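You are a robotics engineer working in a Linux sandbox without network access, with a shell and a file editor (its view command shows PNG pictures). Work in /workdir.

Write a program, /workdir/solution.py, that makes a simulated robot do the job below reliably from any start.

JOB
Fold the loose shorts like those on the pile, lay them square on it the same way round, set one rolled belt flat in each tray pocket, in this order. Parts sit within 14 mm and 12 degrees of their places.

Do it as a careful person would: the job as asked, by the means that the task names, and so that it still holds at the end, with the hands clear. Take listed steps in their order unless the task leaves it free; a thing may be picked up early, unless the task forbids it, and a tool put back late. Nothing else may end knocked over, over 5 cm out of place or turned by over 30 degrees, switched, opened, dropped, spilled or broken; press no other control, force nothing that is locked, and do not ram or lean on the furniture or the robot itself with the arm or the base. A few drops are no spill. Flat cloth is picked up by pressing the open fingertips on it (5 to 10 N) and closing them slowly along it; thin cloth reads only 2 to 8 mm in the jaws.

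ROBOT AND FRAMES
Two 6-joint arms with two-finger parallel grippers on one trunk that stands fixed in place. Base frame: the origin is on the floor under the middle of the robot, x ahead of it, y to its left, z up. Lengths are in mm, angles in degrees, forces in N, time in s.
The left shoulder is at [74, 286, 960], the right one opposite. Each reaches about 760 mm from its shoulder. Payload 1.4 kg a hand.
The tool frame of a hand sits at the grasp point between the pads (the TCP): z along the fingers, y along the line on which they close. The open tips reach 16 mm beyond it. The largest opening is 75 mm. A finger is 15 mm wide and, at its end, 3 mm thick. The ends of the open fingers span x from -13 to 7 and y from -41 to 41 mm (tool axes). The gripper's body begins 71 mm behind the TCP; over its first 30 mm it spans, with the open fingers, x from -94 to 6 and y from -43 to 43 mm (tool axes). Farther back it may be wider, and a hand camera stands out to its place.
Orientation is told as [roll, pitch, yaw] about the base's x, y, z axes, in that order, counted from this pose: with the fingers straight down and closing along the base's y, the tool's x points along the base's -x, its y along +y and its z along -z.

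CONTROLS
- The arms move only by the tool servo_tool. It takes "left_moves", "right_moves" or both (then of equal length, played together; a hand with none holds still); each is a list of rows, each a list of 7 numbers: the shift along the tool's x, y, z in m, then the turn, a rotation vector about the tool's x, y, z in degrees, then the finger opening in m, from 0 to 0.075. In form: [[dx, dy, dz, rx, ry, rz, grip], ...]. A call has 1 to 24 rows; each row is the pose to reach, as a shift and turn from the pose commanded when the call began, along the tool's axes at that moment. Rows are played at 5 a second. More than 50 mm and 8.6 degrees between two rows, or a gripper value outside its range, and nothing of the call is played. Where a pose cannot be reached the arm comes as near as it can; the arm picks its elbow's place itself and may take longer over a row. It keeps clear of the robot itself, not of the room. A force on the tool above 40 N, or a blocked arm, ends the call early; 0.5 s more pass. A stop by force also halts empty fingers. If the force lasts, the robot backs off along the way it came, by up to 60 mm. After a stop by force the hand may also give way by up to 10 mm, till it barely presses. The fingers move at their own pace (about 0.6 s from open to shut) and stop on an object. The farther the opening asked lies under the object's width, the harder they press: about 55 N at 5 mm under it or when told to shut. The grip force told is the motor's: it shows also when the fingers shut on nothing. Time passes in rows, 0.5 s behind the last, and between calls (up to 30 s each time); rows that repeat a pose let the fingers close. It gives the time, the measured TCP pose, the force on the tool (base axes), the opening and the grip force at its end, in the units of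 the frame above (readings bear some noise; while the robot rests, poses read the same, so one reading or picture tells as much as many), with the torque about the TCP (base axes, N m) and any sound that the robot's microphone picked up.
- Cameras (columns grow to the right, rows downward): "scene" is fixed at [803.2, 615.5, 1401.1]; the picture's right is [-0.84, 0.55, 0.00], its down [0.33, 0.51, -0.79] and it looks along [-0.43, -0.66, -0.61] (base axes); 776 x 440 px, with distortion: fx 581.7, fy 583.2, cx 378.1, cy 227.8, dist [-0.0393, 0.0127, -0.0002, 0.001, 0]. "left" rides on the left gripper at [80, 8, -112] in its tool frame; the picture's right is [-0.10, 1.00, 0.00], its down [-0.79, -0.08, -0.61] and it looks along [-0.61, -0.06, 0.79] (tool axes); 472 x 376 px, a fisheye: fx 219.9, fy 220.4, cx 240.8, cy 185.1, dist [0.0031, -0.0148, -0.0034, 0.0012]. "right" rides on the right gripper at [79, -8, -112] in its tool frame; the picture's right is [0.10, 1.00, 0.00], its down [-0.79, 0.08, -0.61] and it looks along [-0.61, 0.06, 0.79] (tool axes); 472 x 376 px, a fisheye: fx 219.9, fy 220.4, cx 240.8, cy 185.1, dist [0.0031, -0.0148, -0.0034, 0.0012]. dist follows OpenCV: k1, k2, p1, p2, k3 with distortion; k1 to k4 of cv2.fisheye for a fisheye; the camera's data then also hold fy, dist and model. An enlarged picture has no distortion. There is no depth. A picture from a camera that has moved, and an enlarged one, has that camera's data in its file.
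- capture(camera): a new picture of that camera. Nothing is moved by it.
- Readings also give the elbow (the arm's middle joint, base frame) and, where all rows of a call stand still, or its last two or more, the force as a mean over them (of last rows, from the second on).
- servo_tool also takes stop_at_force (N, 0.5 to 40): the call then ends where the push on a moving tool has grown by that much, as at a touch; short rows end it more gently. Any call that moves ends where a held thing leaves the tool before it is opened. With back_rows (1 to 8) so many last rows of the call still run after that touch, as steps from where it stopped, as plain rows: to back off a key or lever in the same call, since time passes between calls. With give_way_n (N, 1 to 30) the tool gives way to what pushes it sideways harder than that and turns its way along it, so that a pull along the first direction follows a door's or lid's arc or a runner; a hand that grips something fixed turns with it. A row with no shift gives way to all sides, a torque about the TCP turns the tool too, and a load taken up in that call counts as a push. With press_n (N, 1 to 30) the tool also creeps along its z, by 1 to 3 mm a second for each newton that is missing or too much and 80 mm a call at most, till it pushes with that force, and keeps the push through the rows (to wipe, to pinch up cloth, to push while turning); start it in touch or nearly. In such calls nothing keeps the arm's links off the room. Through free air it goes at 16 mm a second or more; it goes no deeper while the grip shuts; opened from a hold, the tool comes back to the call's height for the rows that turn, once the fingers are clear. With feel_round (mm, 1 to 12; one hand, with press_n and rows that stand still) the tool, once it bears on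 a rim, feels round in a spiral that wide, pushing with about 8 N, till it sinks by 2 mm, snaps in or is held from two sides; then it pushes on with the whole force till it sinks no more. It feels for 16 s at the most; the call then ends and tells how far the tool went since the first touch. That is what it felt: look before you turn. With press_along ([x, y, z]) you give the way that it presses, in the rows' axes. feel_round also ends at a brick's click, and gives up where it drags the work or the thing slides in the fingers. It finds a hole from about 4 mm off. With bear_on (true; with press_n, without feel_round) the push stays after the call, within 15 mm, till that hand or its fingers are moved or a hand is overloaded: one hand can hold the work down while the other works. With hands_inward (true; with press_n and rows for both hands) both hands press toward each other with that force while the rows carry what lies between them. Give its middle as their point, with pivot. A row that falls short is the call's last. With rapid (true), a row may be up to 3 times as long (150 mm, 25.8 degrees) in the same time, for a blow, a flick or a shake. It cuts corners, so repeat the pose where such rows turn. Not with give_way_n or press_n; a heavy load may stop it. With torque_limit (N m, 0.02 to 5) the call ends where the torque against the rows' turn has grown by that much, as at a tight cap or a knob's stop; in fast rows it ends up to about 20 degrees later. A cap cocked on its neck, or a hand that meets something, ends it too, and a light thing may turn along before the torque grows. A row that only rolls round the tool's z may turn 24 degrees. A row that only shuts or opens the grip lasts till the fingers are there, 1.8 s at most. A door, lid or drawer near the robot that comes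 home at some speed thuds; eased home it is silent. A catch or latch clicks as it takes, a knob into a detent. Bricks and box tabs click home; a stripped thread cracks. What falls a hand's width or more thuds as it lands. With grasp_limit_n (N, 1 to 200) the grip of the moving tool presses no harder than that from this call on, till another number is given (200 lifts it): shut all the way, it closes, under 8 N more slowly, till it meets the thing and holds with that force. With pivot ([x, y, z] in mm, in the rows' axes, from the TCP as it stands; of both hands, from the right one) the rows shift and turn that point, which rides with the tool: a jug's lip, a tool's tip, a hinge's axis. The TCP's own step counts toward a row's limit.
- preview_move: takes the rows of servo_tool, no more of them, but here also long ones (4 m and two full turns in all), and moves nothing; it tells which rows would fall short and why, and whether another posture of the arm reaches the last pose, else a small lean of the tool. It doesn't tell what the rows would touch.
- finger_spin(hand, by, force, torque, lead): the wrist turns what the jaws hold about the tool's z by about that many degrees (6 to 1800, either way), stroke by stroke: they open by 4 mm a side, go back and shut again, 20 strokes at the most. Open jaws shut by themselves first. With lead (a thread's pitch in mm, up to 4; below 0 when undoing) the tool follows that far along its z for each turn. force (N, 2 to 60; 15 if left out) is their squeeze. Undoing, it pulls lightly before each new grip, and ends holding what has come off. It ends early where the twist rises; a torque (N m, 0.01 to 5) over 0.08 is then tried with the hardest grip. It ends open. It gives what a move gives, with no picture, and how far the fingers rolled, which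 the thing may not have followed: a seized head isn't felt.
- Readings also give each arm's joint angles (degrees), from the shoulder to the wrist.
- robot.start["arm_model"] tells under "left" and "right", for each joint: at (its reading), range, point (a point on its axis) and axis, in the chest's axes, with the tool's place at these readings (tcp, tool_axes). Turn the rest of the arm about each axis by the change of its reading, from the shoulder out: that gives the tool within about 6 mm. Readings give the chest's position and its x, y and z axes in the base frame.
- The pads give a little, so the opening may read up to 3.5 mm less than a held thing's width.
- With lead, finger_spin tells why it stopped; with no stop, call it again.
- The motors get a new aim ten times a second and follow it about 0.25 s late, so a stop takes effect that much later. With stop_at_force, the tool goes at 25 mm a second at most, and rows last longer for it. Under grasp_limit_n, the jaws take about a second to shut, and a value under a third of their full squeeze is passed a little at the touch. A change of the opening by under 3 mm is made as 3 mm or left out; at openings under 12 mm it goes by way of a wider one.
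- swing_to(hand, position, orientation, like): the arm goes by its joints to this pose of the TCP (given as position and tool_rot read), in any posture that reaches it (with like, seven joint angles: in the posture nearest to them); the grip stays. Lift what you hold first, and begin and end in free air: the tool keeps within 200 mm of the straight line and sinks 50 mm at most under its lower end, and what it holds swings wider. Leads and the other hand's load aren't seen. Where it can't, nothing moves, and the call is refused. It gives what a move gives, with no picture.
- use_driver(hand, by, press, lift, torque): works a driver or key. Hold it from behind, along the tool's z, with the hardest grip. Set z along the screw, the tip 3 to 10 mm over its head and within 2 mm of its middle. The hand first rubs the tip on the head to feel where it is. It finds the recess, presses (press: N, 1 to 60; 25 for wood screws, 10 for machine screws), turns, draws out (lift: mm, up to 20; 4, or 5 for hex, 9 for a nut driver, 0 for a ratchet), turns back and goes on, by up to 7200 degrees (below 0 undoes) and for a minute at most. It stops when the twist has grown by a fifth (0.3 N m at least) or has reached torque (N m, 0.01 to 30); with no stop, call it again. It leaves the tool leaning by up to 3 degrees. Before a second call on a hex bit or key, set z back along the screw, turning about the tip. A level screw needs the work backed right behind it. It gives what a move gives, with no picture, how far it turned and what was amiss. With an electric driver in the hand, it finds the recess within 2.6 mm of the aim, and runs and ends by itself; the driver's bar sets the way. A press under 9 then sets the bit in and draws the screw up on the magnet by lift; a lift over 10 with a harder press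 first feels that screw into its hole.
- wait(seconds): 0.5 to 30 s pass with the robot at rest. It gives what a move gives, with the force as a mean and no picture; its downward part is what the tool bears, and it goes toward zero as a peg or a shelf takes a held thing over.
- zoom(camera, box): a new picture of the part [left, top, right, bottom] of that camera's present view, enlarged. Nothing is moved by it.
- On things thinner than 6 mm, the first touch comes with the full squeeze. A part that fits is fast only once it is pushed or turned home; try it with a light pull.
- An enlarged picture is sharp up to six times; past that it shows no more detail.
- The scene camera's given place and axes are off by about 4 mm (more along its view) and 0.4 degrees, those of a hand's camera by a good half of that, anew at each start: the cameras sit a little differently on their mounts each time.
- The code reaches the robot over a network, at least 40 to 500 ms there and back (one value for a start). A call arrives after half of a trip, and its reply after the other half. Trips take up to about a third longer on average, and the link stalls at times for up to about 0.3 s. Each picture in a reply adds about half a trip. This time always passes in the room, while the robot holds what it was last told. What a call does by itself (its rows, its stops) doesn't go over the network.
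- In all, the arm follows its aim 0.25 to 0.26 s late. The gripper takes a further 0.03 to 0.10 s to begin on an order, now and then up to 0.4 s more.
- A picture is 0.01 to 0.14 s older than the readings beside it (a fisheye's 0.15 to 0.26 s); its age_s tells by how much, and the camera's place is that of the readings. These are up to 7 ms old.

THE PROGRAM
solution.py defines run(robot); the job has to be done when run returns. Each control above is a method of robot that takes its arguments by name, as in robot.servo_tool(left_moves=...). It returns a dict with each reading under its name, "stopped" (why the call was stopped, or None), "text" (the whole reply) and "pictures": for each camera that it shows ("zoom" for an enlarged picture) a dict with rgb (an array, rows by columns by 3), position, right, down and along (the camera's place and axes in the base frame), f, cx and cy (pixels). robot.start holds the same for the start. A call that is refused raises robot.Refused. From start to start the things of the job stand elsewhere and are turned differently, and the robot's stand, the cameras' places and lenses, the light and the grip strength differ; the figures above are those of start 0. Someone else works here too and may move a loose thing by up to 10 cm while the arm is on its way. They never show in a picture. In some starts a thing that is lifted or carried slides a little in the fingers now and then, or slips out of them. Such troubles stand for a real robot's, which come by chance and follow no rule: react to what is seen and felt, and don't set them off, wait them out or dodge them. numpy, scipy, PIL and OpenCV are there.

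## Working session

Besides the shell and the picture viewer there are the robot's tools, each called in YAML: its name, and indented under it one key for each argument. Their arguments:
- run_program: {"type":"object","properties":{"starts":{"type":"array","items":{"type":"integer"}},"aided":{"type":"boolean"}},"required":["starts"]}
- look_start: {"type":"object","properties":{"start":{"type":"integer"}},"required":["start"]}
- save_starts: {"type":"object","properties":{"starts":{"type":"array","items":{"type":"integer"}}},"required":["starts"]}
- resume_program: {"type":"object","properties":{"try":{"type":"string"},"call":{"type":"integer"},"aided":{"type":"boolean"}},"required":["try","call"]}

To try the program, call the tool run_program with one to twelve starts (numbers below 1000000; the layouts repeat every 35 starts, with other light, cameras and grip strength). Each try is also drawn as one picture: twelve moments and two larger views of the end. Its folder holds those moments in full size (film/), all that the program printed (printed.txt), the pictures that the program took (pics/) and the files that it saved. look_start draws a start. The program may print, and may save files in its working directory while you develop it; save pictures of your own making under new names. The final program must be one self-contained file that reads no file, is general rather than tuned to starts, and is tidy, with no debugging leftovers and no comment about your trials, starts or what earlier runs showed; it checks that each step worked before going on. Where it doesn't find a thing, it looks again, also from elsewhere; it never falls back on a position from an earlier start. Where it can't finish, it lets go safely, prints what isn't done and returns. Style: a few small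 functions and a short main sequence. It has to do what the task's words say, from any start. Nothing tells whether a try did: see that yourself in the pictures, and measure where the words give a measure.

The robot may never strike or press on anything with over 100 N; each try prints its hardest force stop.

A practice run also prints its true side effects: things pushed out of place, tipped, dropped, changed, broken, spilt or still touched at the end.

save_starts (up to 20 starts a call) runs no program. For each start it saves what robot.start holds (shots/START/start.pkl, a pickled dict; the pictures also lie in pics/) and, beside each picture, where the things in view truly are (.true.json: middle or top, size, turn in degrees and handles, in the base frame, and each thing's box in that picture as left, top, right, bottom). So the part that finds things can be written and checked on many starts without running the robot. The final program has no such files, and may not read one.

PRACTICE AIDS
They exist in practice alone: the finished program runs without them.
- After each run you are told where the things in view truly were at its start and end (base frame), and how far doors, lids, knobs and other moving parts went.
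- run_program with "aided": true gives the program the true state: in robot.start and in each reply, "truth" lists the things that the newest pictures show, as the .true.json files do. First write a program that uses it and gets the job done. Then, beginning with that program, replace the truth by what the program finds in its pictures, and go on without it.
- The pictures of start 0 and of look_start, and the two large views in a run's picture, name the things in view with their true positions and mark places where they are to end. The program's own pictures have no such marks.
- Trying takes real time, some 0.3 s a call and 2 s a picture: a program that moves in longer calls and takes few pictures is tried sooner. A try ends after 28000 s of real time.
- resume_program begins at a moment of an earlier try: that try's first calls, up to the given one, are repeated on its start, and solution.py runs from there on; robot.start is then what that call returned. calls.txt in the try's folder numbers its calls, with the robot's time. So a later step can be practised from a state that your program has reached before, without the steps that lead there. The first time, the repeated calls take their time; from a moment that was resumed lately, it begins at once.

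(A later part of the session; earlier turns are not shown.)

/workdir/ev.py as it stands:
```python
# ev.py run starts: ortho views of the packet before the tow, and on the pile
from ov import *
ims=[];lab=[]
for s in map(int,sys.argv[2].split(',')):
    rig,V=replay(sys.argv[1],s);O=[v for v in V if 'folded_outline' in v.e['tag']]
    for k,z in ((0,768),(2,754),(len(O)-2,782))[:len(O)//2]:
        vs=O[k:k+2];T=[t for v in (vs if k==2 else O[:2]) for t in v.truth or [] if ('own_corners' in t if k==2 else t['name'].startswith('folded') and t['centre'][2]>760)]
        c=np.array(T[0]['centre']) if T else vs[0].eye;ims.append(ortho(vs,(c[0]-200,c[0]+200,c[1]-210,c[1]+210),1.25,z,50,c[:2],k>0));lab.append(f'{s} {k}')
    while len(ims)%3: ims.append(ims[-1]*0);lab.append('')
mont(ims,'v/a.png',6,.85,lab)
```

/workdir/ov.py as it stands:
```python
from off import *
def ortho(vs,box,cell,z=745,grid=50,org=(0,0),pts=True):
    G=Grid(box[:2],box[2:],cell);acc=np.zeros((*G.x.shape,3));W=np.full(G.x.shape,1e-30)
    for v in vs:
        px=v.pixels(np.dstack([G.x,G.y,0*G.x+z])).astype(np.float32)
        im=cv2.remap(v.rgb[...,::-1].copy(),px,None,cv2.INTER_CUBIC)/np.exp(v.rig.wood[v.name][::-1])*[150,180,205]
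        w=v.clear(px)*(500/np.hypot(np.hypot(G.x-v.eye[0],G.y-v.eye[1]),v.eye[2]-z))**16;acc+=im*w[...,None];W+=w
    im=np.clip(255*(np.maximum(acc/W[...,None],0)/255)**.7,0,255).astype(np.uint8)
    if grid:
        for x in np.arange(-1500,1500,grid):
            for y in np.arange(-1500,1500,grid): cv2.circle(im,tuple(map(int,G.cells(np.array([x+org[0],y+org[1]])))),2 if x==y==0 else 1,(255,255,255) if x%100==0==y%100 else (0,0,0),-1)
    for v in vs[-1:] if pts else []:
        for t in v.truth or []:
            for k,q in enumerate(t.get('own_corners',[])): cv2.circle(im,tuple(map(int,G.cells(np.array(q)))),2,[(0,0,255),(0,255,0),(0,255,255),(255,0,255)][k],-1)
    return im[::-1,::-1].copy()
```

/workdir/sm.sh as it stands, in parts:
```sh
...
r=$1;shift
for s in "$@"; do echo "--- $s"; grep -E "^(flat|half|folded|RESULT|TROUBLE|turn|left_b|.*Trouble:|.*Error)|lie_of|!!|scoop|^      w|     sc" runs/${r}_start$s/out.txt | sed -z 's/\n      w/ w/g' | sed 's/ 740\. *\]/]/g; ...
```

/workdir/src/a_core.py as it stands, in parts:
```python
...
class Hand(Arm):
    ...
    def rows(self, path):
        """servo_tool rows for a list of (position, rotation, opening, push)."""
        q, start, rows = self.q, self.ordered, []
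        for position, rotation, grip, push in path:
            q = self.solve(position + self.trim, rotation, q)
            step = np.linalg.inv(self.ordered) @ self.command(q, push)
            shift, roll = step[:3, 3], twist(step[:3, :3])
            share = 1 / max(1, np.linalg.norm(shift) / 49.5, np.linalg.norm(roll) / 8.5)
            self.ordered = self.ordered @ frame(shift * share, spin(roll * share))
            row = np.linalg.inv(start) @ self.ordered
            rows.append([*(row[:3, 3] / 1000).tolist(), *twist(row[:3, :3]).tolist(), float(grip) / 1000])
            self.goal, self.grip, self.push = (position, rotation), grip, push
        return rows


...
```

run_program:
  starts: [51,52,54,55,57,58,59,60,61,63,77,144]
  aided: true

```text
start 51: the program ran to its end; ended at 702 s after 474 calls; force stops 0; side effects: none; picture: runs/093_start51/film.png
truly, at the start (base frame, mm): blue work shorts middle [350.0, 335.0, 773.0], its own corners (two of the hem, then the upper outer ends) [[302.0, 328.0, 741.0], [354.0, 225.0, 741.0], [458.0, 255.0, 747.0], [433.0, 378.0, 742.0]], the middle of its top edge [404.0, 279.0, 741.0], 18% lying open; orange tray middle [613.0, -162.0, 751.0], turned -125.0 degrees; rolled belt middle [411.0, 159.0, 758.0], turned 180.0 degrees; rolled belt middle [405.0, -221.0, 758.0], turned -17.0 degrees; rolled belt middle [422.0, -103.0, 758.0], turned -2.0 degrees; rolled belt middle [358.0, 3.0, 758.0], turned -40.0 degrees; looped wire rope middle [280.0, -615.0, 759.0], turned -90.0 degrees; clip body middle [270.0, -310.0, 759.0], turned -86.0 degrees; rope rest middle [280.0, -600.0, 747.0], turned -90.0 degrees; clip body middle [355.0, -314.0, 759.0], turned -97.0 degrees; clip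 body middle [440.0, -318.0, 759.0], turned -81.0 degrees; lot tag middle [515.0, -310.0, 759.0], turned -82.0 degrees
truly, at the end (base frame, mm): blue work shorts middle [493.0, 694.0, 785.0], its own corners (two of the hem, then the upper outer ends) [[511.0, 522.0, 791.0], [486.0, 519.0, 776.0], [591.0, 620.0, 824.0], [586.0, 589.0, 787.0]], the middle of its top edge [677.0, 734.0, 777.0], 30% lying open; orange tray middle [614.0, -162.0, 751.0], turned -125.0 degrees; rolled belt middle [662.0, -156.0, 762.0], turned 141.0 degrees; rolled belt middle [564.0, -169.0, 762.0], turned -15.0 degrees; rolled belt middle [621.0, -214.0, 762.0], turned -23.0 degrees; rolled belt middle [602.0, -110.0, 762.0], turned -67.0 degrees; clip body middle [355.0, -314.0, 759.0], turned -97.0 degrees; looped wire rope middle [280.0, -615.0, 759.0], turned -90.0 degrees; clip body middle [440.0, -318.0, 759.0], turned -81.0 degrees; clip body middle [270.0, -310.0, 759.0], turned -86.0 degrees; rope rest middle [280.0, -600.0, 747.0], turned -90.0 degrees; lot tag middle [515.0, -310.0, 759.0], turned -82.0 degrees; folded work shorts middle [493.0, 677.0, 764.0], turned -113.0 degrees; leaflet middle [689.0, -600.0, 873.0], turned -90.0 degrees

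start 52: the program ran to its end; ended at 860 s after 498 calls; force stops 0; side effects: none; picture: runs/093_start52/film.png
truly, at the start (base frame, mm): blue work shorts middle [416.0, 258.0, 773.0], its own corners (two of the hem, then the upper outer ends) [[371.0, 276.0, 741.0], [363.0, 162.0, 741.0], [468.0, 134.0, 747.0], [510.0, 252.0, 742.0]], the middle of its top edge [434.0, 182.0, 741.0], 18% lying open; orange tray middle [724.0, -49.0, 751.0], turned 15.0 degrees; rolled belt middle [321.0, 72.0, 758.0], turned -80.0 degrees; rolled belt middle [312.0, -195.0, 758.0], turned 72.0 degrees; rolled belt middle [543.0, -31.0, 758.0], turned -60.0 degrees; rolled belt middle [416.0, -244.0, 758.0], turned 104.0 degrees; clip body middle [320.0, -360.0, 759.0], turned -86.0 degrees; clip body middle [405.0, -364.0, 759.0], turned -97.0 degrees; clip body middle [490.0, -368.0, 759.0], turned -81.0 degrees; lot tag middle [565.0, -360.0, 759.0], turned -82.0 degrees
truly, at the end (base frame, mm): blue work shorts middle [519.0, 708.0, 783.0], its own corners (two of the hem, then the upper outer ends) [[582.0, 557.0, 784.0], [550.0, 524.0, 786.0], [649.0, 630.0, 802.0], [632.0, 635.0, 784.0]], the middle of its top edge [680.0, 807.0, 776.0], 31% lying open; orange tray middle [716.0, -48.0, 751.0], turned 15.0 degrees; rolled belt middle [760.0, -74.0, 762.0], turned -117.0 degrees; rolled belt middle [670.0, -22.0, 762.0], turned 77.0 degrees; rolled belt middle [741.0, -4.0, 762.0], turned -64.0 degrees; rolled belt middle [689.0, -94.0, 762.0], turned 113.0 degrees; clip body middle [405.0, -364.0, 759.0], turned -97.0 degrees; clip body middle [320.0, -360.0, 759.0], turned -86.0 degrees; clip body middle [490.0, -368.0, 759.0],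 turned -81.0 degrees; looped wire rope middle [330.0, -665.0, 759.0], turned -90.0 degrees; lot tag middle [565.0, -360.0, 759.0], turned -82.0 degrees; rope rest middle [330.0, -650.0, 747.0], turned -90.0 degrees; folded work shorts middle [533.0, 688.0, 764.0], turned -102.0 degrees

start 54: the program ran to its end; ended at 657 s after 456 calls; force stops 0; side effects: none; picture: runs/093_start54/film.png
truly, at the start (base frame, mm): blue work shorts middle [412.0, 277.0, 773.0], its own corners (two of the hem, then the upper outer ends) [[364.0, 281.0, 741.0], [392.0, 169.0, 741.0], [500.0, 176.0, 747.0], [503.0, 301.0, 742.0]], the middle of its top edge [452.0, 211.0, 741.0], 18% lying open; orange tray middle [605.0, -24.0, 751.0], turned 45.0 degrees; rolled belt middle [336.0, -3.0, 758.0], turned -141.0 degrees; rolled belt middle [253.0, -312.0, 758.0], turned -19.0 degrees; rolled belt middle [403.0, -312.0, 758.0], turned 44.0 degrees; rolled belt middle [306.0, -187.0, 758.0], turned -95.0 degrees; clip body middle [270.0, -410.0, 759.0], turned -86.0 degrees; clip body middle [355.0, -414.0, 759.0], turned -97.0 degrees; clip body middle [440.0, -418.0, 759.0], turned -81.0 degrees; lot tag middle [515.0, -410.0, 759.0], turned -82.0 degrees
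truly, at the end (base frame, mm): blue work shorts middle [504.0, 657.0, 783.0], its own corners (two of the hem, then the upper outer ends) [[646.0, 575.0, 778.0], [638.0, 528.0, 763.0], [649.0, 648.0, 802.0], [614.0, 665.0, 777.0]], the middle of its top edge [583.0, 815.0, 792.0], 30% lying open; orange tray middle [606.0, -19.0, 751.0], turned 46.0 degrees; rolled belt middle [661.0, -16.0, 762.0], turned -162.0 degrees; rolled belt middle [555.0, -19.0, 762.0], turned 104.0 degrees; rolled belt middle [607.0, -68.0, 762.0], turned 69.0 degrees; rolled belt middle [601.0, 34.0, 762.0], turned -88.0 degrees; clip body middle [355.0, -414.0, 759.0], turned -97.0 degrees; clip body middle [440.0, -418.0, 759.0], turned -81.0 degrees; clip body middle [270.0, -410.0, 759.0], turned -86.0 degrees; lot tag middle [515.0, -410.0, 759.0], turned -82.0 degrees; folded work shorts middle [509.0, 622.0, 764.0], turned -79.0 degrees; folded work shorts middle [507.0, 614.0, 748.0], turned -82.0 degrees; looped wire rope middle [280.0, -715.0, 759.0], turned -90.0 degrees; rope rest middle [280.0, -700.0, 747.0], turned -90.0 degrees

start 55: the program ran to its end; ended at 758 s after 480 calls; force stops 0; side effects: none; picture: runs/093_start55/film.png
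truly, at the start (base frame, mm): blue work shorts middle [395.0, 304.0, 773.0], its own corners (two of the hem, then the upper outer ends) [[351.0, 324.0, 741.0], [338.0, 211.0, 741.0], [442.0, 178.0, 747.0], [489.0, 294.0, 742.0]], the middle of its top edge [410.0, 228.0, 741.0], 18% lying open; orange tray middle [659.0, -167.0, 751.0], turned 42.0 degrees; rolled belt middle [368.0, -118.0, 758.0], turned -26.0 degrees; rolled belt middle [354.0, 42.0, 758.0], turned 5.0 degrees; rolled belt middle [479.0, -50.0, 758.0], turned 61.0 degrees; rolled belt middle [502.0, -238.0, 758.0], turned -80.0 degrees; clip body middle [320.0, -360.0, 759.0], turned -86.0 degrees; clip body middle [405.0, -364.0, 759.0], turned -97.0 degrees; clip body middle [490.0, -368.0, 759.0], turned -81.0 degrees; lot tag middle [565.0, -360.0, 759.0], turned -82.0 degrees
truly, at the end (base frame, mm): blue work shorts middle [543.0, 665.0, 783.0], its own corners (two of the hem, then the upper outer ends) [[659.0, 579.0, 749.0], [494.0, 479.0, 765.0], [556.0, 527.0, 800.0], [663.0, 611.0, 794.0]], the middle of its top edge [660.0, 655.0, 819.0], 35% lying open; orange tray middle [664.0, -163.0, 751.0], turned 42.0 degrees; rolled belt middle [611.0, -161.0, 762.0], turned -43.0 degrees; rolled belt middle [664.0, -112.0, 762.0], turned -27.0 degrees; rolled belt middle [708.0, -165.0, 762.0], turned 42.0 degrees; rolled belt middle [658.0, -215.0, 762.0], turned -80.0 degrees; clip body middle [405.0, -364.0, 759.0], turned -97.0 degrees; clip body middle [320.0, -360.0, 759.0], turned -86.0 degrees; clip body middle [490.0, -368.0, 759.0], turned -81.0 degrees; looped wire rope middle [330.0, -665.0, 759.0], turned -90.0 degrees; lot tag middle [565.0, -360.0, 759.0], turned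 -82.0 degrees; rope rest middle [330.0, -650.0, 747.0], turned -90.0 degrees; folded work shorts middle [526.0, 652.0, 764.0], turned -108.0 degrees

start 57: the program ran to its end; ended at 737 s after 497 calls; force stops 0; side effects: none; picture: runs/093_start57/film.png
truly, at the start (base frame, mm): blue work shorts middle [482.0, 320.0, 773.0], its own corners (two of the hem, then the upper outer ends) [[436.0, 336.0, 741.0], [435.0, 221.0, 741.0], [541.0, 200.0, 747.0], [576.0, 320.0, 742.0]], the middle of its top edge [504.0, 246.0, 741.0], 18% lying open; orange tray middle [642.0, -19.0, 751.0], turned 121.0 degrees; rolled belt middle [483.0, 75.0, 758.0], turned -176.0 degrees; rolled belt middle [491.0, -180.0, 758.0], turned 99.0 degrees; rolled belt middle [252.0, 149.0, 758.0], turned 76.0 degrees; rolled belt middle [316.0, -206.0, 758.0], turned 19.0 degrees; clip body middle [270.0, -310.0, 759.0], turned -86.0 degrees; clip body middle [355.0, -314.0, 759.0], turned -97.0 degrees; looped wire rope middle [280.0, -615.0, 759.0], turned -90.0 degrees; rope rest middle [280.0, -600.0, 747.0], turned -90.0 degrees; clip body middle [440.0, -318.0, 759.0], turned -81.0 degrees; lot tag middle [515.0, -310.0, 759.0], turned -82.0 degrees
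truly, at the end (base frame, mm): blue work shorts middle [399.0, 762.0, 784.0], its own corners (two of the hem, then the upper outer ends) [[535.0, 650.0, 766.0], [513.0, 607.0, 770.0], [524.0, 749.0, 822.0], [522.0, 756.0, 784.0]], the middle of its top edge [496.0, 909.0, 780.0], 30% lying open; orange tray middle [639.0, -19.0, 751.0], turned 121.0 degrees; rolled belt middle [683.0, -33.0, 762.0], turned 164.0 degrees; rolled belt middle [623.0, -73.0, 762.0], turned 104.0 degrees; rolled belt middle [648.0, 31.0, 762.0], turned 34.0 degrees; rolled belt middle [587.0, -8.0, 762.0], turned 29.0 degrees; clip body middle [355.0, -314.0, 759.0], turned -97.0 degrees; looped wire rope middle [280.0, -615.0, 759.0], turned -90.0 degrees; clip body middle [440.0, -318.0, 759.0], turned -81.0 degrees; clip body middle [270.0, -310.0, 759.0], turned -86.0 degrees; rope rest middle [280.0, -600.0, 747.0], turned -90.0 degrees; lot tag middle [515.0, -310.0, 759.0], turned -82.0 degrees; folded work shorts middle [405.0, 736.0, 764.0], turned -78.0 degrees; folded work shorts middle [403.0, 730.0, 748.0], turned -80.0 degrees; leaflet middle [689.0, -600.0, 873.0], turned -90.0 degrees

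start 58: the program ran to its end; ended at 723 s after 467 calls; force stops 0; side effects: none; picture: runs/093_start58/film.png
truly, at the start (base frame, mm): blue work shorts middle [461.0, 229.0, 773.0], its own corners (two of the hem, then the upper outer ends) [[415.0, 243.0, 741.0], [417.0, 129.0, 741.0], [525.0, 111.0, 747.0], [555.0, 233.0, 742.0]], the middle of its top edge [486.0, 156.0, 741.0], 18% lying open; orange tray middle [632.0, -178.0, 751.0], turned 131.0 degrees; rolled belt middle [388.0, 63.0, 758.0], turned -10.0 degrees; rolled belt middle [355.0, -198.0, 758.0], turned 166.0 degrees; rolled belt middle [414.0, -71.0, 758.0], turned 4.0 degrees; rolled belt middle [459.0, -311.0, 758.0], turned 125.0 degrees; clip body middle [370.0, -410.0, 759.0], turned -86.0 degrees; clip body middle [455.0, -414.0, 759.0], turned -97.0 degrees; clip body middle [540.0, -418.0, 759.0], turned -81.0 degrees
truly, at the end (base frame, mm): blue work shorts middle [553.0, 580.0, 782.0], its own corners (two of the hem, then the upper outer ends) [[685.0, 437.0, 751.0], [634.0, 422.0, 752.0], [670.0, 561.0, 810.0], [664.0, 527.0, 792.0]], the middle of its top edge [668.0, 704.0, 774.0], 31% lying open; orange tray middle [631.0, -178.0, 751.0], turned 131.0 degrees; rolled belt middle [680.0, -182.0, 762.0], turned -47.0 degrees; rolled belt middle [577.0, -178.0, 762.0], turned 159.0 degrees; rolled belt middle [631.0, -126.0, 762.0], turned -12.0 degrees; rolled belt middle [621.0, -232.0, 762.0], turned 134.0 degrees; clip body middle [370.0, -410.0, 759.0], turned -86.0 degrees; clip body middle [455.0, -414.0, 759.0], turned -97.0 degrees; clip body middle [540.0, -418.0, 759.0], turned -81.0 degrees; looped wire rope middle [380.0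, -715.0, 759.0], turned -90.0 degrees; folded work shorts middle [548.0, 561.0, 764.0], turned -90.0 degrees; lot tag middle [615.0, -410.0, 759.0], turned -82.0 degrees; rope rest middle [380.0, -700.0, 747.0], turned -90.0 degrees

start 59: the program ran to its end; ended at 694 s after 510 calls; force stops 0; side effects: none; picture: runs/093_start59/film.png
truly, at the start (base frame, mm): blue work shorts middle [399.0, 269.0, 773.0], its own corners (two of the hem, then the upper outer ends) [[353.0, 285.0, 741.0], [352.0, 170.0, 741.0], [459.0, 149.0, 747.0], [493.0, 270.0, 742.0]], the middle of its top edge [421.0, 195.0, 741.0], 18% lying open; orange tray middle [601.0, 13.0, 751.0], turned 62.0 degrees; rolled belt middle [312.0, 94.0, 758.0], turned -58.0 degrees; rolled belt middle [395.0, -290.0, 758.0], turned -19.0 degrees; rolled belt middle [464.0, -196.0, 758.0], turned 99.0 degrees; rolled belt middle [337.0, -72.0, 758.0], turned 54.0 degrees; clip body middle [320.0, -360.0, 759.0], turned -86.0 degrees; clip body middle [405.0, -364.0, 759.0], turned -97.0 degrees
truly, at the end (base frame, mm): blue work shorts middle [520.0, 642.0, 783.0], its own corners (two of the hem, then the upper outer ends) [[634.0, 539.0, 785.0], [629.0, 491.0, 787.0], [672.0, 637.0, 819.0], [657.0, 625.0, 789.0]], the middle of its top edge [623.0, 796.0, 779.0], 30% lying open; orange tray middle [601.0, 10.0, 751.0], turned 61.0 degrees; rolled belt middle [650.0, 26.0, 762.0], turned -87.0 degrees; rolled belt middle [552.0, -4.0, 762.0], turned 8.0 degrees; rolled belt middle [587.0, 61.0, 762.0], turned 118.0 degrees; rolled belt middle [616.0, -42.0, 762.0], turned 37.0 degrees; clip body middle [405.0, -364.0, 759.0], turned -97.0 degrees; clip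 body middle [320.0, -360.0, 759.0], turned -86.0 degrees; clip body middle [490.0, -368.0, 759.0], turned -81.0 degrees; looped wire rope middle [330.0, -665.0, 759.0], turned -90.0 degrees; lot tag middle [565.0, -360.0, 759.0], turned -82.0 degrees; rope rest middle [330.0, -650.0, 747.0], turned -90.0 degrees; folded work shorts middle [544.0, 622.0, 764.0], turned -78.0 degrees; folded work shorts middle [542.0, 615.0, 748.0], turned -81.0 degrees

start 60: the program ran to its end; ended at 721 s after 567 calls; force stops 0; side effects: none; picture: runs/093_start60/film.png
truly, at the start (base frame, mm): blue work shorts middle [535.0, 323.0, 773.0], its own corners (two of the hem, then the upper outer ends) [[487.0, 321.0, 741.0], [529.0, 214.0, 741.0], [636.0, 234.0, 747.0], [622.0, 359.0, 742.0]], the middle of its top edge [584.0, 263.0, 741.0], 18% lying open; orange tray middle [678.0, -60.0, 751.0], turned 129.0 degrees; rolled belt middle [428.0, 27.0, 758.0], turned -6.0 degrees; rolled belt middle [312.0, -273.0, 758.0], turned 7.0 degrees; rolled belt middle [330.0, -106.0, 758.0], turned -79.0 degrees; rolled belt middle [495.0, -82.0, 758.0], turned 103.0 degrees; clip body middle [320.0, -360.0, 759.0], turned -86.0 degrees; clip body middle [405.0, -364.0, 759.0], turned -97.0 degrees; clip body middle [490.0, -368.0, 759.0], turned -81.0 degrees; lot tag middle [565.0, -360.0, 759.0], turned -82.0 degrees
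truly, at the end (base frame, mm): blue work shorts middle [512.0, 687.0, 783.0], its own corners (two of the hem, then the upper outer ends) [[549.0, 576.0, 789.0], [546.0, 540.0, 773.0], [650.0, 658.0, 795.0], [688.0, 636.0, 765.0]], the middle of its top edge [663.0, 817.0, 773.0], 32% lying open; orange tray middle [632.0, -94.0, 751.0], turned 125.0 degrees; rolled belt middle [691.0, -101.0, 772.0], turned 32.0 degrees; rolled belt middle [442.0, -277.0, 758.0], turned 3.0 degrees; rolled belt middle [617.0, -149.0, 762.0], turned -100.0 degrees; rolled belt middle [642.0, -45.0, 762.0], turned 99.0 degrees; folded work shorts middle [521.0, 664.0, 764.0], turned -96.0 degrees; folded work shorts middle [514.0, 659.0, 748.0], turned -99.0 degrees
^^^^^^^^
  File "solution.py", line 834, in sight_belt
    raise Trouble('a belt was lost from sight')
<run_path>.Trouble: a belt was lost from sight

start 61: the program ran to its end; ended at 678 s after 462 calls; force stops 0; side effects: none; picture: runs/093_start61/film.png
truly, at the start (base frame, mm): blue work shorts middle [386.0, 301.0, 773.0], its own corners (two of the hem, then the upper outer ends) [[339.0, 311.0, 741.0], [351.0, 197.0, 741.0], [460.0, 188.0, 747.0], [479.0, 312.0, 742.0]], the middle of its top edge [417.0, 230.0, 741.0], 18% lying open; orange tray middle [506.0, -256.0, 751.0], turned -172.0 degrees; rolled belt middle [602.0, -121.0, 758.0], turned 91.0 degrees; rolled belt middle [361.0, -302.0, 758.0], turned -130.0 degrees; rolled belt middle [277.0, 46.0, 758.0], turned -60.0 degrees; rolled belt middle [420.0, -67.0, 758.0], turned 40.0 degrees; clip body middle [355.0, -414.0, 759.0], turned -97.0 degrees; clip body middle [270.0, -410.0, 759.0], turned -86.0 degrees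; clip body middle [440.0, -418.0, 759.0], turned -81.0 degrees; lot tag middle [515.0, -410.0, 759.0], turned -82.0 degrees
truly, at the end (base frame, mm): blue work shorts middle [479.0, 635.0, 782.0], its own corners (two of the hem, then the upper outer ends) [[521.0, 473.0, 790.0], [505.0, 466.0, 786.0], [594.0, 559.0, 812.0], [600.0, 543.0, 795.0]], the middle of its top edge [654.0, 715.0, 779.0], 30% lying open; orange tray middle [506.0, -255.0, 751.0], turned -172.0 degrees; rolled belt middle [478.0, -296.0, 762.0], turned 73.0 degrees; rolled belt middle [463.0, -221.0, 762.0], turned -119.0 degrees; rolled belt middle [537.0, -211.0, 762.0], turned -109.0 degrees; rolled belt middle [548.0, -284.0, 762.0], turned 8.0 degrees; clip body middle [355.0, -414.0, 759.0], turned -97.0 degrees; clip body middle [440.0, -418.0, 759.0], turned -81.0 degrees; clip body middle [270.0, -410.0, 759.0], turned -86.0 degrees; lot tag middle [515.0, -410.0, 759.0], turned -82.0 degrees; folded work shorts middle [498.0, 618.0, 764.0], turned -102.0 degrees; looped wire rope middle [280.0, -715.0, 759.0], turned -90.0 degrees; rope rest middle [280.0, -700.0, 747.0], turned -90.0 degrees

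start 63: the program ran to its end; ended at 663 s after 490 calls; force stops 0; side effects: none; picture: runs/093_start63/film.png
truly, at the start (base frame, mm): blue work shorts middle [367.0, 330.0, 773.0], its own corners (two of the hem, then the upper outer ends) [[319.0, 330.0, 741.0], [355.0, 221.0, 741.0], [462.0, 235.0, 747.0], [456.0, 361.0, 742.0]], the middle of its top edge [412.0, 267.0, 741.0], 18% lying open; orange tray middle [556.0, 72.0, 751.0], turned 130.0 degrees; rolled belt middle [382.0, 168.0, 758.0], turned -103.0 degrees; rolled belt middle [331.0, -210.0, 758.0], turned -50.0 degrees; rolled belt middle [300.0, 7.0, 758.0], turned -62.0 degrees; rolled belt middle [399.0, 31.0, 758.0], turned -167.0 degrees; clip body middle [270.0, -310.0, 759.0], turned -86.0 degrees; clip body middle [355.0, -314.0, 759.0], turned -97.0 degrees; clip body middle [440.0, -318.0, 759.0], turned -81.0 degrees; lot tag middle [515.0, -310.0, 759.0], turned -82.0 degrees
truly, at the end (base frame, mm): blue work shorts middle [458.0, 675.0, 784.0], its own corners (two of the hem, then the upper outer ends) [[518.0, 525.0, 784.0], [496.0, 499.0, 784.0], [580.0, 598.0, 820.0], [595.0, 607.0, 789.0]], the middle of its top edge [621.0, 771.0, 790.0], 30% lying open; orange tray middle [559.0, 76.0, 751.0], turned 129.0 degrees; rolled belt middle [604.0, 69.0, 762.0], turned -125.0 degrees; rolled belt middle [507.0, 83.0, 762.0], turned -26.0 degrees; rolled belt middle [552.0, 24.0, 762.0], turned -81.0 degrees; rolled belt middle [564.0, 125.0, 762.0], turned -172.0 degrees; clip body middle [355.0, -314.0, 759.0], turned -97.0 degrees; looped wire rope middle [280.0, -615.0, 759.0], turned -90.0 degrees; clip body middle [440.0, -318.0, 759.0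], turned -81.0 degrees; clip body middle [270.0, -310.0, 759.0], turned -86.0 degrees; rope rest middle [280.0, -600.0, 747.0], turned -90.0 degrees; lot tag middle [515.0, -310.0, 759.0], turned -82.0 degrees; folded work shorts middle [476.0, 664.0, 764.0], turned -96.0 degrees; folded work shorts middle [468.0, 659.0, 748.0], turned -99.0 degrees; leaflet middle [689.0, -600.0, 873.0], turned -90.0 degrees

start 77: the program ran to its end; ended at 762 s after 507 calls; force stops 0; side effects: none; picture: runs/093_start77/film.png
truly, at the start (base frame, mm): blue work shorts middle [488.0, 158.0, 773.0], its own corners (two of the hem, then the upper outer ends) [[441.0, 169.0, 741.0], [451.0, 54.0, 741.0], [560.0, 44.0, 747.0], [581.0, 168.0, 742.0]], the middle of its top edge [518.0, 86.0, 741.0], 18% lying open; orange tray middle [680.0, -228.0, 751.0], turned 126.0 degrees; rolled belt middle [377.0, -166.0, 758.0], turned -28.0 degrees; rolled belt middle [342.0, -361.0, 758.0], turned -56.0 degrees; rolled belt middle [575.0, -41.0, 758.0], turned 134.0 degrees; rolled belt middle [510.0, -334.0, 758.0], turned -78.0 degrees; clip body middle [320.0, -460.0, 759.0], turned -86.0 degrees; clip body middle [405.0, -464.0, 759.0], turned -97.0 degrees; clip body middle [490.0, -468.0, 759.0], turned -81.0 degrees; lot tag middle [565.0, -460.0, 759.0], turned -82.0 degrees
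truly, at the end (base frame, mm): blue work shorts middle [467.0, 608.0, 783.0], its own corners (two of the hem, then the upper outer ends) [[589.0, 478.0, 781.0], [575.0, 453.0, 779.0], [596.0, 608.0, 819.0], [608.0, 589.0, 788.0]], the middle of its top edge [569.0, 767.0, 779.0], 30% lying open; orange tray middle [674.0, -231.0, 751.0], turned 126.0 degrees; rolled belt middle [680.0, -181.0, 762.0], turned -40.0 degrees; rolled belt middle [662.0, -285.0, 762.0], turned -50.0 degrees; rolled belt middle [724.0, -237.0, 762.0], turned 115.0 degrees; rolled belt middle [623.0, -225.0, 762.0], turned -66.0 degrees; clip body middle [320.0, -460.0, 759.0], turned -86.0 degrees; clip body middle [405.0, -464.0, 759.0], turned -97.0 degrees; clip body middle [490.0, -468.0, 759.0], turned -81.0 degrees; folded work shorts middle [486.0, 584.0, 764.0], turned -81.0 degrees; lot tag middle [565.0, -460.0, 759.0], turned -82.0 degrees; folded work shorts middle [482.0, 575.0, 748.0], turned -84.0 degrees; looped wire rope middle [330.0, -765.0, 759.0], turned -90.0 degrees

start 144: the program ran to its end; ended at 765 s after 545 calls; force stops 1, the hardest at 40 N; side effects: none; picture: runs/093_start144/film.png
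truly, at the start (base frame, mm): blue work shorts middle [482.0, 461.0, 773.0], its own corners (two of the hem, then the upper outer ends) [[434.0, 459.0, 741.0], [472.0, 351.0, 741.0], [580.0, 368.0, 747.0], [570.0, 494.0, 742.0]], the middle of its top edge [529.0, 399.0, 741.0], 18% lying open; orange tray middle [530.0, 102.0, 751.0], turned -158.0 degrees; rolled belt middle [285.0, 20.0, 758.0], turned -75.0 degrees; rolled belt middle [454.0, -127.0, 758.0], turned 79.0 degrees; rolled belt middle [346.0, 235.0, 758.0], turned 89.0 degrees; rolled belt middle [377.0, 70.0, 758.0], turned 173.0 degrees; clip body middle [270.0, -210.0, 759.0], turned -86.0 degrees; clip body middle [355.0, -214.0, 759.0], turned -97.0 degrees; clip body middle [440.0, -218.0, 759.0], turned -81.0 degrees; lot tag middle [515.0, -210.0, 759.0], turned -82.0 degrees
truly, at the end (base frame, mm): blue work shorts middle [470.0, 847.0, 783.0], its own corners (two of the hem, then the upper outer ends) [[539.0, 692.0, 796.0], [531.0, 678.0, 778.0], [596.0, 800.0, 819.0], [620.0, 811.0, 796.0]], the middle of its top edge [610.0, 971.0, 781.0], 29% lying open; orange tray middle [533.0, 103.0, 751.0], turned -157.0 degrees; rolled belt middle [489.0, 120.0, 762.0], turned -84.0 degrees; rolled belt middle [519.0, 52.0, 762.0], turned 92.0 degrees; rolled belt middle [556.0, 145.0, 762.0], turned 70.0 degrees; rolled belt middle [582.0, 82.0, 762.0], turned 157.0 degrees; looped wire rope middle [280.0, -515.0, 759.0], turned -90.0 degrees; rope rest middle [280.0, -500.0, 747.0], turned -90.0 degrees; clip body middle [355.0, -214.0, 759.0], turned -97.0 degrees; clip body middle [440.0, -218.0, 759.0], turned -81.0 degrees; clip body middle [270.0, -210.0, 759.0], turned -86.0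 degrees; leaflet middle [689.0, -500.0, 873.0], turned -90.0 degrees; lot tag middle [515.0, -210.0, 759.0], turned -82.0 degrees
```

```bash
cd /workdir; python ev.py 093 51 52 54 55 57 58; cp v/a.png v/b.png; python ev.py 093 59 60 61 63 77 144; for s in 51 52 54 55 57 58 59 60 61 63 77 144; do echo "--- $s"; grep -E "^(RESULT|TROUBLE|.*Trouble:|.*Error)|lie_of|scoop|^      w|!!" runs/093_start$s/out.txt | sed -z 's/\n      w/ w/g' | sed 's/ 740\. *\]/]/g; s/; the commanded pose is now the measured one//; s/servo_tool//; s/ hand out of reach, approached as far as the arm can//; s/lie_of (..) -> //; s/scoop ( {.*R)}/scoop/' | cut -c1-130 | tr '\n' '|' | cut -c1-900; echo; done
```

```text
--- 51
      w 2.7 30.2 w 2.5 3.8 w 0.0 2.0 w 0.0 3.6 w 5.9 3.6|448 scoop 45 28) -> None w 2.2 4.8|465 scoop 45 34) -> None w 4.3 4.8|495 ([492.8 677.9] -24.1 [269.3 301.2])|505 ([495.4 137.8] 2.1 [274.1 287.2])|521 scoop 70 8) -> None w 5.0 0.0|548 ([492.8 677.9] -24.1 [269.3 301.2])|564 ([493.2 672.7] -24.0 [278.2 304.8])|RESULT centre [-7, 16, 21] corners [[-131, 124, 31], [-132, -105, 20], [77, -136, 27], [147, 124, 13]] own [[77, -136, 27], [55, -|

--- 52
      w 3.4 30.2 w 3.4 4.1 w 0.0 0.0 w 0.0 7.6 w 7.4 4.7|526 scoop 45 28) -> None w 2.5 4.1|546 scoop 45 34) -> None w 4.0 4.1|577 ([532.9 692.9] -12.2 [269.8 300.7])|590 ([499.4 133.4] 1.3 [271.1 297.2])|606 scoop 70 8) -> None w 6.7 0.0|640 ([532.9 692.9] -12.2 [269.8 300.7])|660 ([528.2 686.5] -11.6 [270.7 310.8])|RESULT centre [-18, 17, 19] corners [[-138, 150, 24], [-134, -129, 24], [47, -162, 12], [119, 147, 12]] own [[75, -118, 20], [51, |

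--- 54
      w 2.6 30.6 w 2.3 2.5 w 0.0 2.0 w 0.0 3.8 w 5.1 3.8|391 scoop 45 28) -> None w 3.6 4.5|417 ([505.7 627.7] 10.1 [271.9 299. ])|427 ([495.3  75.9] -1.0 [259.  292.4])|439 scoop 70 8) -> None w 7.8 0.0|470 ([505.7 627.7] 10.1 [271.9 299. ])|486 ([505.4 637.7] 14.2 [279.6 309.3])|RESULT centre [2, 35, 19] corners [[109, 175, 28], [-135, 150, 19], [-82, -128, 14], [111, -116, 13]] own [[126, -72, 14], [109, -|

--- 55
      w 3.2 30.2 w 3.0 3.8 w 0.0 1.9 w 0.0 3.7 w 8.2 3.7|482 scoop 45 28) -> None w 9.0 8.3|515 ([522.4 656.4] -18.5 [268.4 299.3])|527 ([496.7 151.9] 12.7 [314.3 337.4])|544 scoop 70 8) -> None w 3.2 0.0|579 ([522.4 656.4] -18.5 [268.4 299.3])|598 ([513.8 654.1] -21.5 [311.9 330.2])|TROUBLE the shorts do not lie square on the pile|RESULT centre [12, 18, 19] corners [[-101, 144, 35], [-173, -101, 1], [23, -174, 1], [141, 123, 7]] own [[149, -28, -15], [23, -17|

--- 57
      w 3.1 30.5 w 2.8 3.6 w 0.0 2.0 w 0.0 3.6 w 5.3 3.6|460 scoop 45 28) -> None w 4.8 8.1|491 ([407.1 741.7] 11.4 [273.1 301.2])|501 ([498.6 137.5] 2.7 [257.1 289.6])|515 scoop 70 8) -> None w 7.3 0.0|548 ([407.1 741.7] 11.4 [273.1 301.2])|564 ([406.4 741.2] 14.4 [270.1 311.3])|RESULT centre [0, 27, 20] corners [[125, 160, 13], [-113, 153, 22], [-110, -113, 8], [107, -124, -2]] own [[109, -111, 2], [79, -1|

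--- 58
   !! 263.6  stopped in row 5 (left hand): the held thing left the tool [] w 2.4 30.4 w 2.2 3.3 w 0.0 2.4 w 0.0 4.4 w 8.6 4.4|458 scoop 45 28) -> None w 6.6 4.2|490 ([547.5 565.5] -1.0 [269.5 297.7])|500 ([490.7  69. ] -0.3 [250.9 290.1])|517 scoop 70 8) -> None w 7.3 0.0|548 ([547.5 565.5] -1.0 [269.5 297.7])|570 ([547.3 566.8] 1.3 [266.7 300.2])|RESULT centre [5, 19, 18] corners [[121, 152, 11], [-118, 145, 25], [-101, -120, 16], [137, -124, -13]] own [[137, -124, -13], [86|

--- 59
      w 2.4 30.4 w 2.4 2.5 w 0.0 0.0 w 0.0 3.4 w 8.4 3.4|430 scoop 45 28) -> None w 4.5 6.3|455 ([541.6 625.7] 11.6 [270.7 298.1])|464 ([500.7  67.8] -0.3 [275.  299.8])|478 scoop 70 8) -> None w 10.0 0.0|508 ([541.6 625.7] 11.6 [270.7 298.1])|523 ([542.1 625.1] 13.9 [278.8 311.6])|RESULT centre [-19, 25, 19] corners [[117, 152, 23], [-137, 157, 29], [-115, -136, 16], [55, -150, 10]] own [[71, -100, 21], [56, |

--- 60
   !! 115.4  stopped in row 5 (right hand): the held thing left the tool [] w 3.5 30.3 w 3.2 4.3 w 0.0 0.0 w 0.0 8.1 w 5.1 8.2|409 scoop 45 28) -> None w 3.9 4.9|433 ([523.1 669.3] -6.6 [274.3 303.2])|441 ([500.4 139.5] 4.5 [303.7 309.1])|456 scoop 70 8) -> None w 6.5 0.0|483 ([523.1 669.3] -6.6 [274.3 303.2])|498 ([533.  669.8] -2.0 [299.4 316.5])|RESULT centre [-11, 22, 19] corners [[124, 175, 10], [-145, 134, 16], [-118, -114, 21], [169, -10, 1]] own [[37, -85, 25], [38, -1|<run_path>.Trouble: a belt was lost from sight|

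--- 61
      w 3.8 30.4 w 3.6 3.8 w 0.0 0.7 w 0.0 4.7 w 4.9 4.7|430 scoop 45 28) -> None w 7.4 4.9|460 ([498.3 623.2] -12.9 [269.2 299.2])|470 ([507.1  88.5] 2.3 [277.4 274.1])|484 scoop 70 8) -> None w 7.6 0.0|511 ([498.3 623.2] -12.9 [269.2 299.2])|533 ([489.5 622.9] -14.0 [268.2 294.4])|RESULT centre [-22, 13, 18] corners [[-132, 153, 27], [-146, -117, 10], [50, -149, 21], [132, 127, 15]] own [[53, -137, 26], [38, |

--- 63
      w 2.7 29.6 w 2.3 4.6 w 0.0 1.9 w 0.0 4.2 w 4.9 4.2|432 scoop 45 28) -> None w 4.2 4.2|456 ([477.9 668.8] -6.6 [272.5 301.9])|465 ([496.3 121. ] -0.3 [273.9 290.5])|480 scoop 70 8) -> None w 7.6 0.0|506 ([477.9 668.8] -6.6 [272.5 301.9])|521 ([469.4 660.5] -8.4 [274.2 312.1])|RESULT centre [-19, 9, 20] corners [[-125, 144, 27], [-145, -120, 20], [37, -162, 20], [133, 122, 26]] own [[56, -134, 20], [37, -|

--- 77
   !! 184.3  stopped in row 3 (right hand): the held thing left the tool [] w 2.3 29.6 w 2.3 2.7 w 0.0 1.9 w 0.0 4.2 w 4.9 4.2|486 scoop 45 28) -> None w 3.8 4.6|514 ([483.6 587.9] 8.1 [270.7 298.7])|524 ([494.4  81.9] 1.7 [269.6 286.3])|541 scoop 70 8) -> None w 6.5 0.0|572 ([483.6 587.9] 8.1 [270.7 298.7])|594 ([481.8 594. ] 13.1 [272.6 301.8])|RESULT centre [-15, 27, 19] corners [[111, 168, 15], [-139, 151, 34], [-126, -113, 18], [81, -130, 7]] own [[85, -121, 17], [67, -|

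--- 144
      w 3.5 30.4 w 3.2 4.1 w 0.0 0.0 w 0.0 3.7 w 7.1 3.7|   !! 418.1  stopped in row 20 (right hand): the arm was blocked []|   !! 419.6  stopped in row 2 (right hand): the arm was blocked []|444 scoop 45 28) -> None w 5.5 4.4|474 ([491.4 842.2] 4.9 [271.  304.3])|483 ([500.1 139.7] 3.2 [281.2 288.5])|499 scoop 70 8) -> None w 8.3 0.0|529 ([491.4 842.2] 4.9 [271.  304.3])|545 ([485.8 834.2] 2.0 [287.2 315.8])|RESULT centre [-22, 12, 19] corners [[131, 131, 14], [-132, 146, 30], [-144, -121, 3], [28, -161, 32]] own [[33, -148, 32], [24, -|   !! 642.6  stopped in row 15 (right hand): the force on the tool passed its limit at 40 N (the readings are from after the stop)|
```

View /workdir/v/b.png

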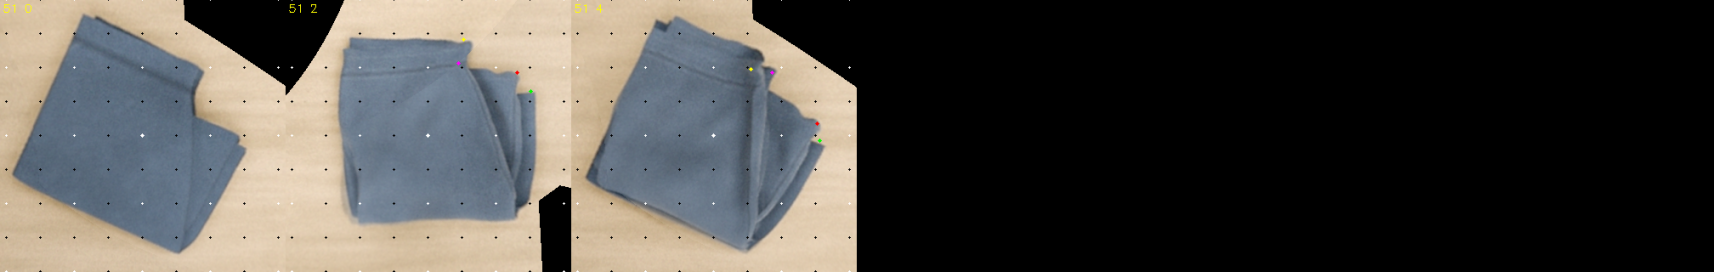

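View /workdir/v/a.png

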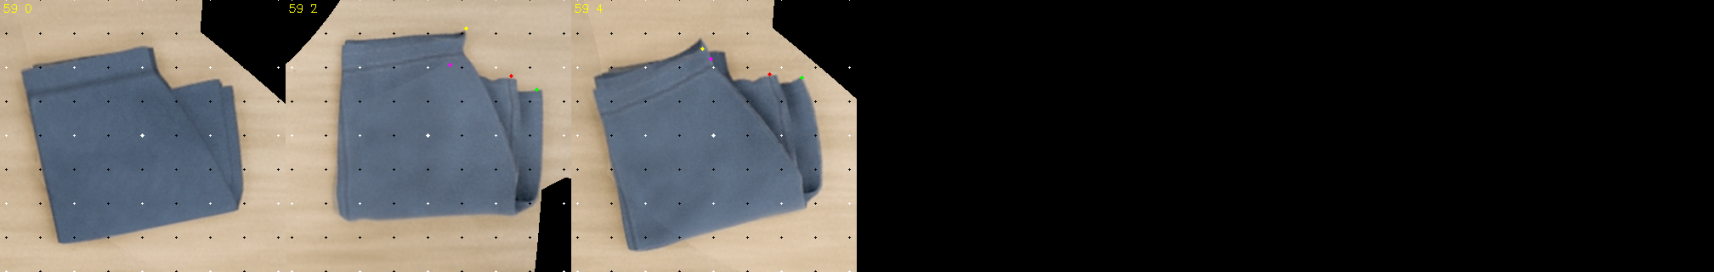

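```bash
cd /workdir; cat ev.py hv.py pv.py; cat ov.py
```

```text
# ev.py run starts: ortho views of the packet before the tow, and on the pile
from ov import *
ims=[];lab=[]
for s in map(int,sys.argv[2].split(',')):
    rig,V=replay(sys.argv[1],s);O=[v for v in V if 'folded_outline' in v.e['tag']]
    for k,z in ((0,768),(2,754),(len(O)-2,782))[:len(O)//2]:
        vs=O[k:k+2];T=[t for v in (vs if k==2 else O[:2]) for t in v.truth or [] if ('own_corners' in t if k==2 else t['name'].startswith('folded') and t['centre'][2]>760)]
        c=np.array(T[0]['centre']) if T else vs[0].eye;ims.append(ortho(vs,(c[0]-200,c[0]+200,c[1]-210,c[1]+210),1.25,z,50,c[:2],k>0));lab.append(f'{s} {k}')
    while len(ims)%3: ims.append(ims[-1]*0);lab.append('')
mont(ims,'v/a.png',6,.85,lab)
# hv.py run starts: ortho views of flat and halved shorts
from ov import *
ims=[];lab=[]
for s in map(int,sys.argv[2].split(',')):
    rig,V=replay(sys.argv[1],s);O=[v for v in V if 'sight_shorts' in v.e['tag']]
    for k in range(0,len(O),2)[:int(sys.argv[3]) if len(sys.argv)>3 else 2]:
        y=(O[k].eye[1]+O[k+1].eye[1])/2;ims.append(ortho(O[k:k+2],(190,760,y-310,y+310),1.5,746,50,(500,y)));lab.append(f'{s} {k}')
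mont(ims,'v/a.png',4,1,lab)
# pv.py run start first [cols] [scale]: logged pictures in order
from off import *
run=sys.argv[1];ims=[];lab=[]
for s in map(int,sys.argv[2].split(',')):
    rig,V=replay(run,s);sel=sys.argv[3]
    W=[V[int(i)] for i in sel.split(',')] if sel[-1].isdigit() else [v for v in V if any(t in v.name+':'+v.e['tag'] for t in sel.split(','))]
    for v in W:
        im=(255*(v.rgb[...,::-1]/255.)**.75).astype(np.uint8).copy()
        for t in v.truth or []:
            for k,q in enumerate(t.get('own_corners',[])): cv2.circle(im,tuple(map(int,v.pixels(q))),4,[(0,0,255),(0,255,0),(0,255,255),(255,0,255)][k],-1)
        k=min(560/im.shape[1],380/im.shape[0]);ims.append(cv2.resize(im,None,fx=k,fy=k,interpolation=cv2.INTER_AREA));lab.append(f'{s} {V.index(v)} {v.e["tag"]}')
mont(ims,'v/a.png',int(sys.argv[4]) if len(sys.argv)>4 else 3,float(sys.argv[5]) if len(sys.argv)>5 else .8,lab)
from off import *
def ortho(vs,box,cell,z=745,grid=50,org=(0,0),pts=True):
    G=Grid(box[:2],box[2:],cell);acc=np.zeros((*G.x.shape,3));W=np.full(G.x.shape,1e-30)
    for v in vs:
        px=v.pixels(np.dstack([G.x,G.y,0*G.x+z])).astype(np.float32)
        im=cv2.remap(v.rgb[...,::-1].copy(),px,None,cv2.INTER_CUBIC)/np.exp(v.rig.wood[v.name][::-1])*[150,180,205]
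        w=v.clear(px)*(500/np.hypot(np.hypot(G.x-v.eye[0],G.y-v.eye[1]),v.eye[2]-z))**16;acc+=im*w[...,None];W+=w
    im=np.clip(255*(np.maximum(acc/W[...,None],0)/255)**.7,0,255).astype(np.uint8)
    if grid:
        for x in np.arange(-1500,1500,grid):
            for y in np.arange(-1500,1500,grid): cv2.circle(im,tuple(map(int,G.cells(np.array([x+org[0],y+org[1]])))),2 if x==y==0 else 1,(255,255,255) if x%100==0==y%100 else (0,0,0),-1)
    for v in vs[-1:] if pts else []:
        for t in v.truth or []:
            for k,q in enumerate(t.get('own_corners',[])): cv2.circle(im,tuple(map(int,G.cells(np.array(q)))),2,[(0,0,255),(0,255,0),(0,255,255),(255,0,255)][k],-1)
    return im[::-1,::-1].copy()
```

```bash
cd /workdir; python ev.py 093 52,54,55,57,58,60,61,63,77,144; cp v/a.png v/b.png; python hv.py 093 55,60,144,54
```

```text
(no output)
```

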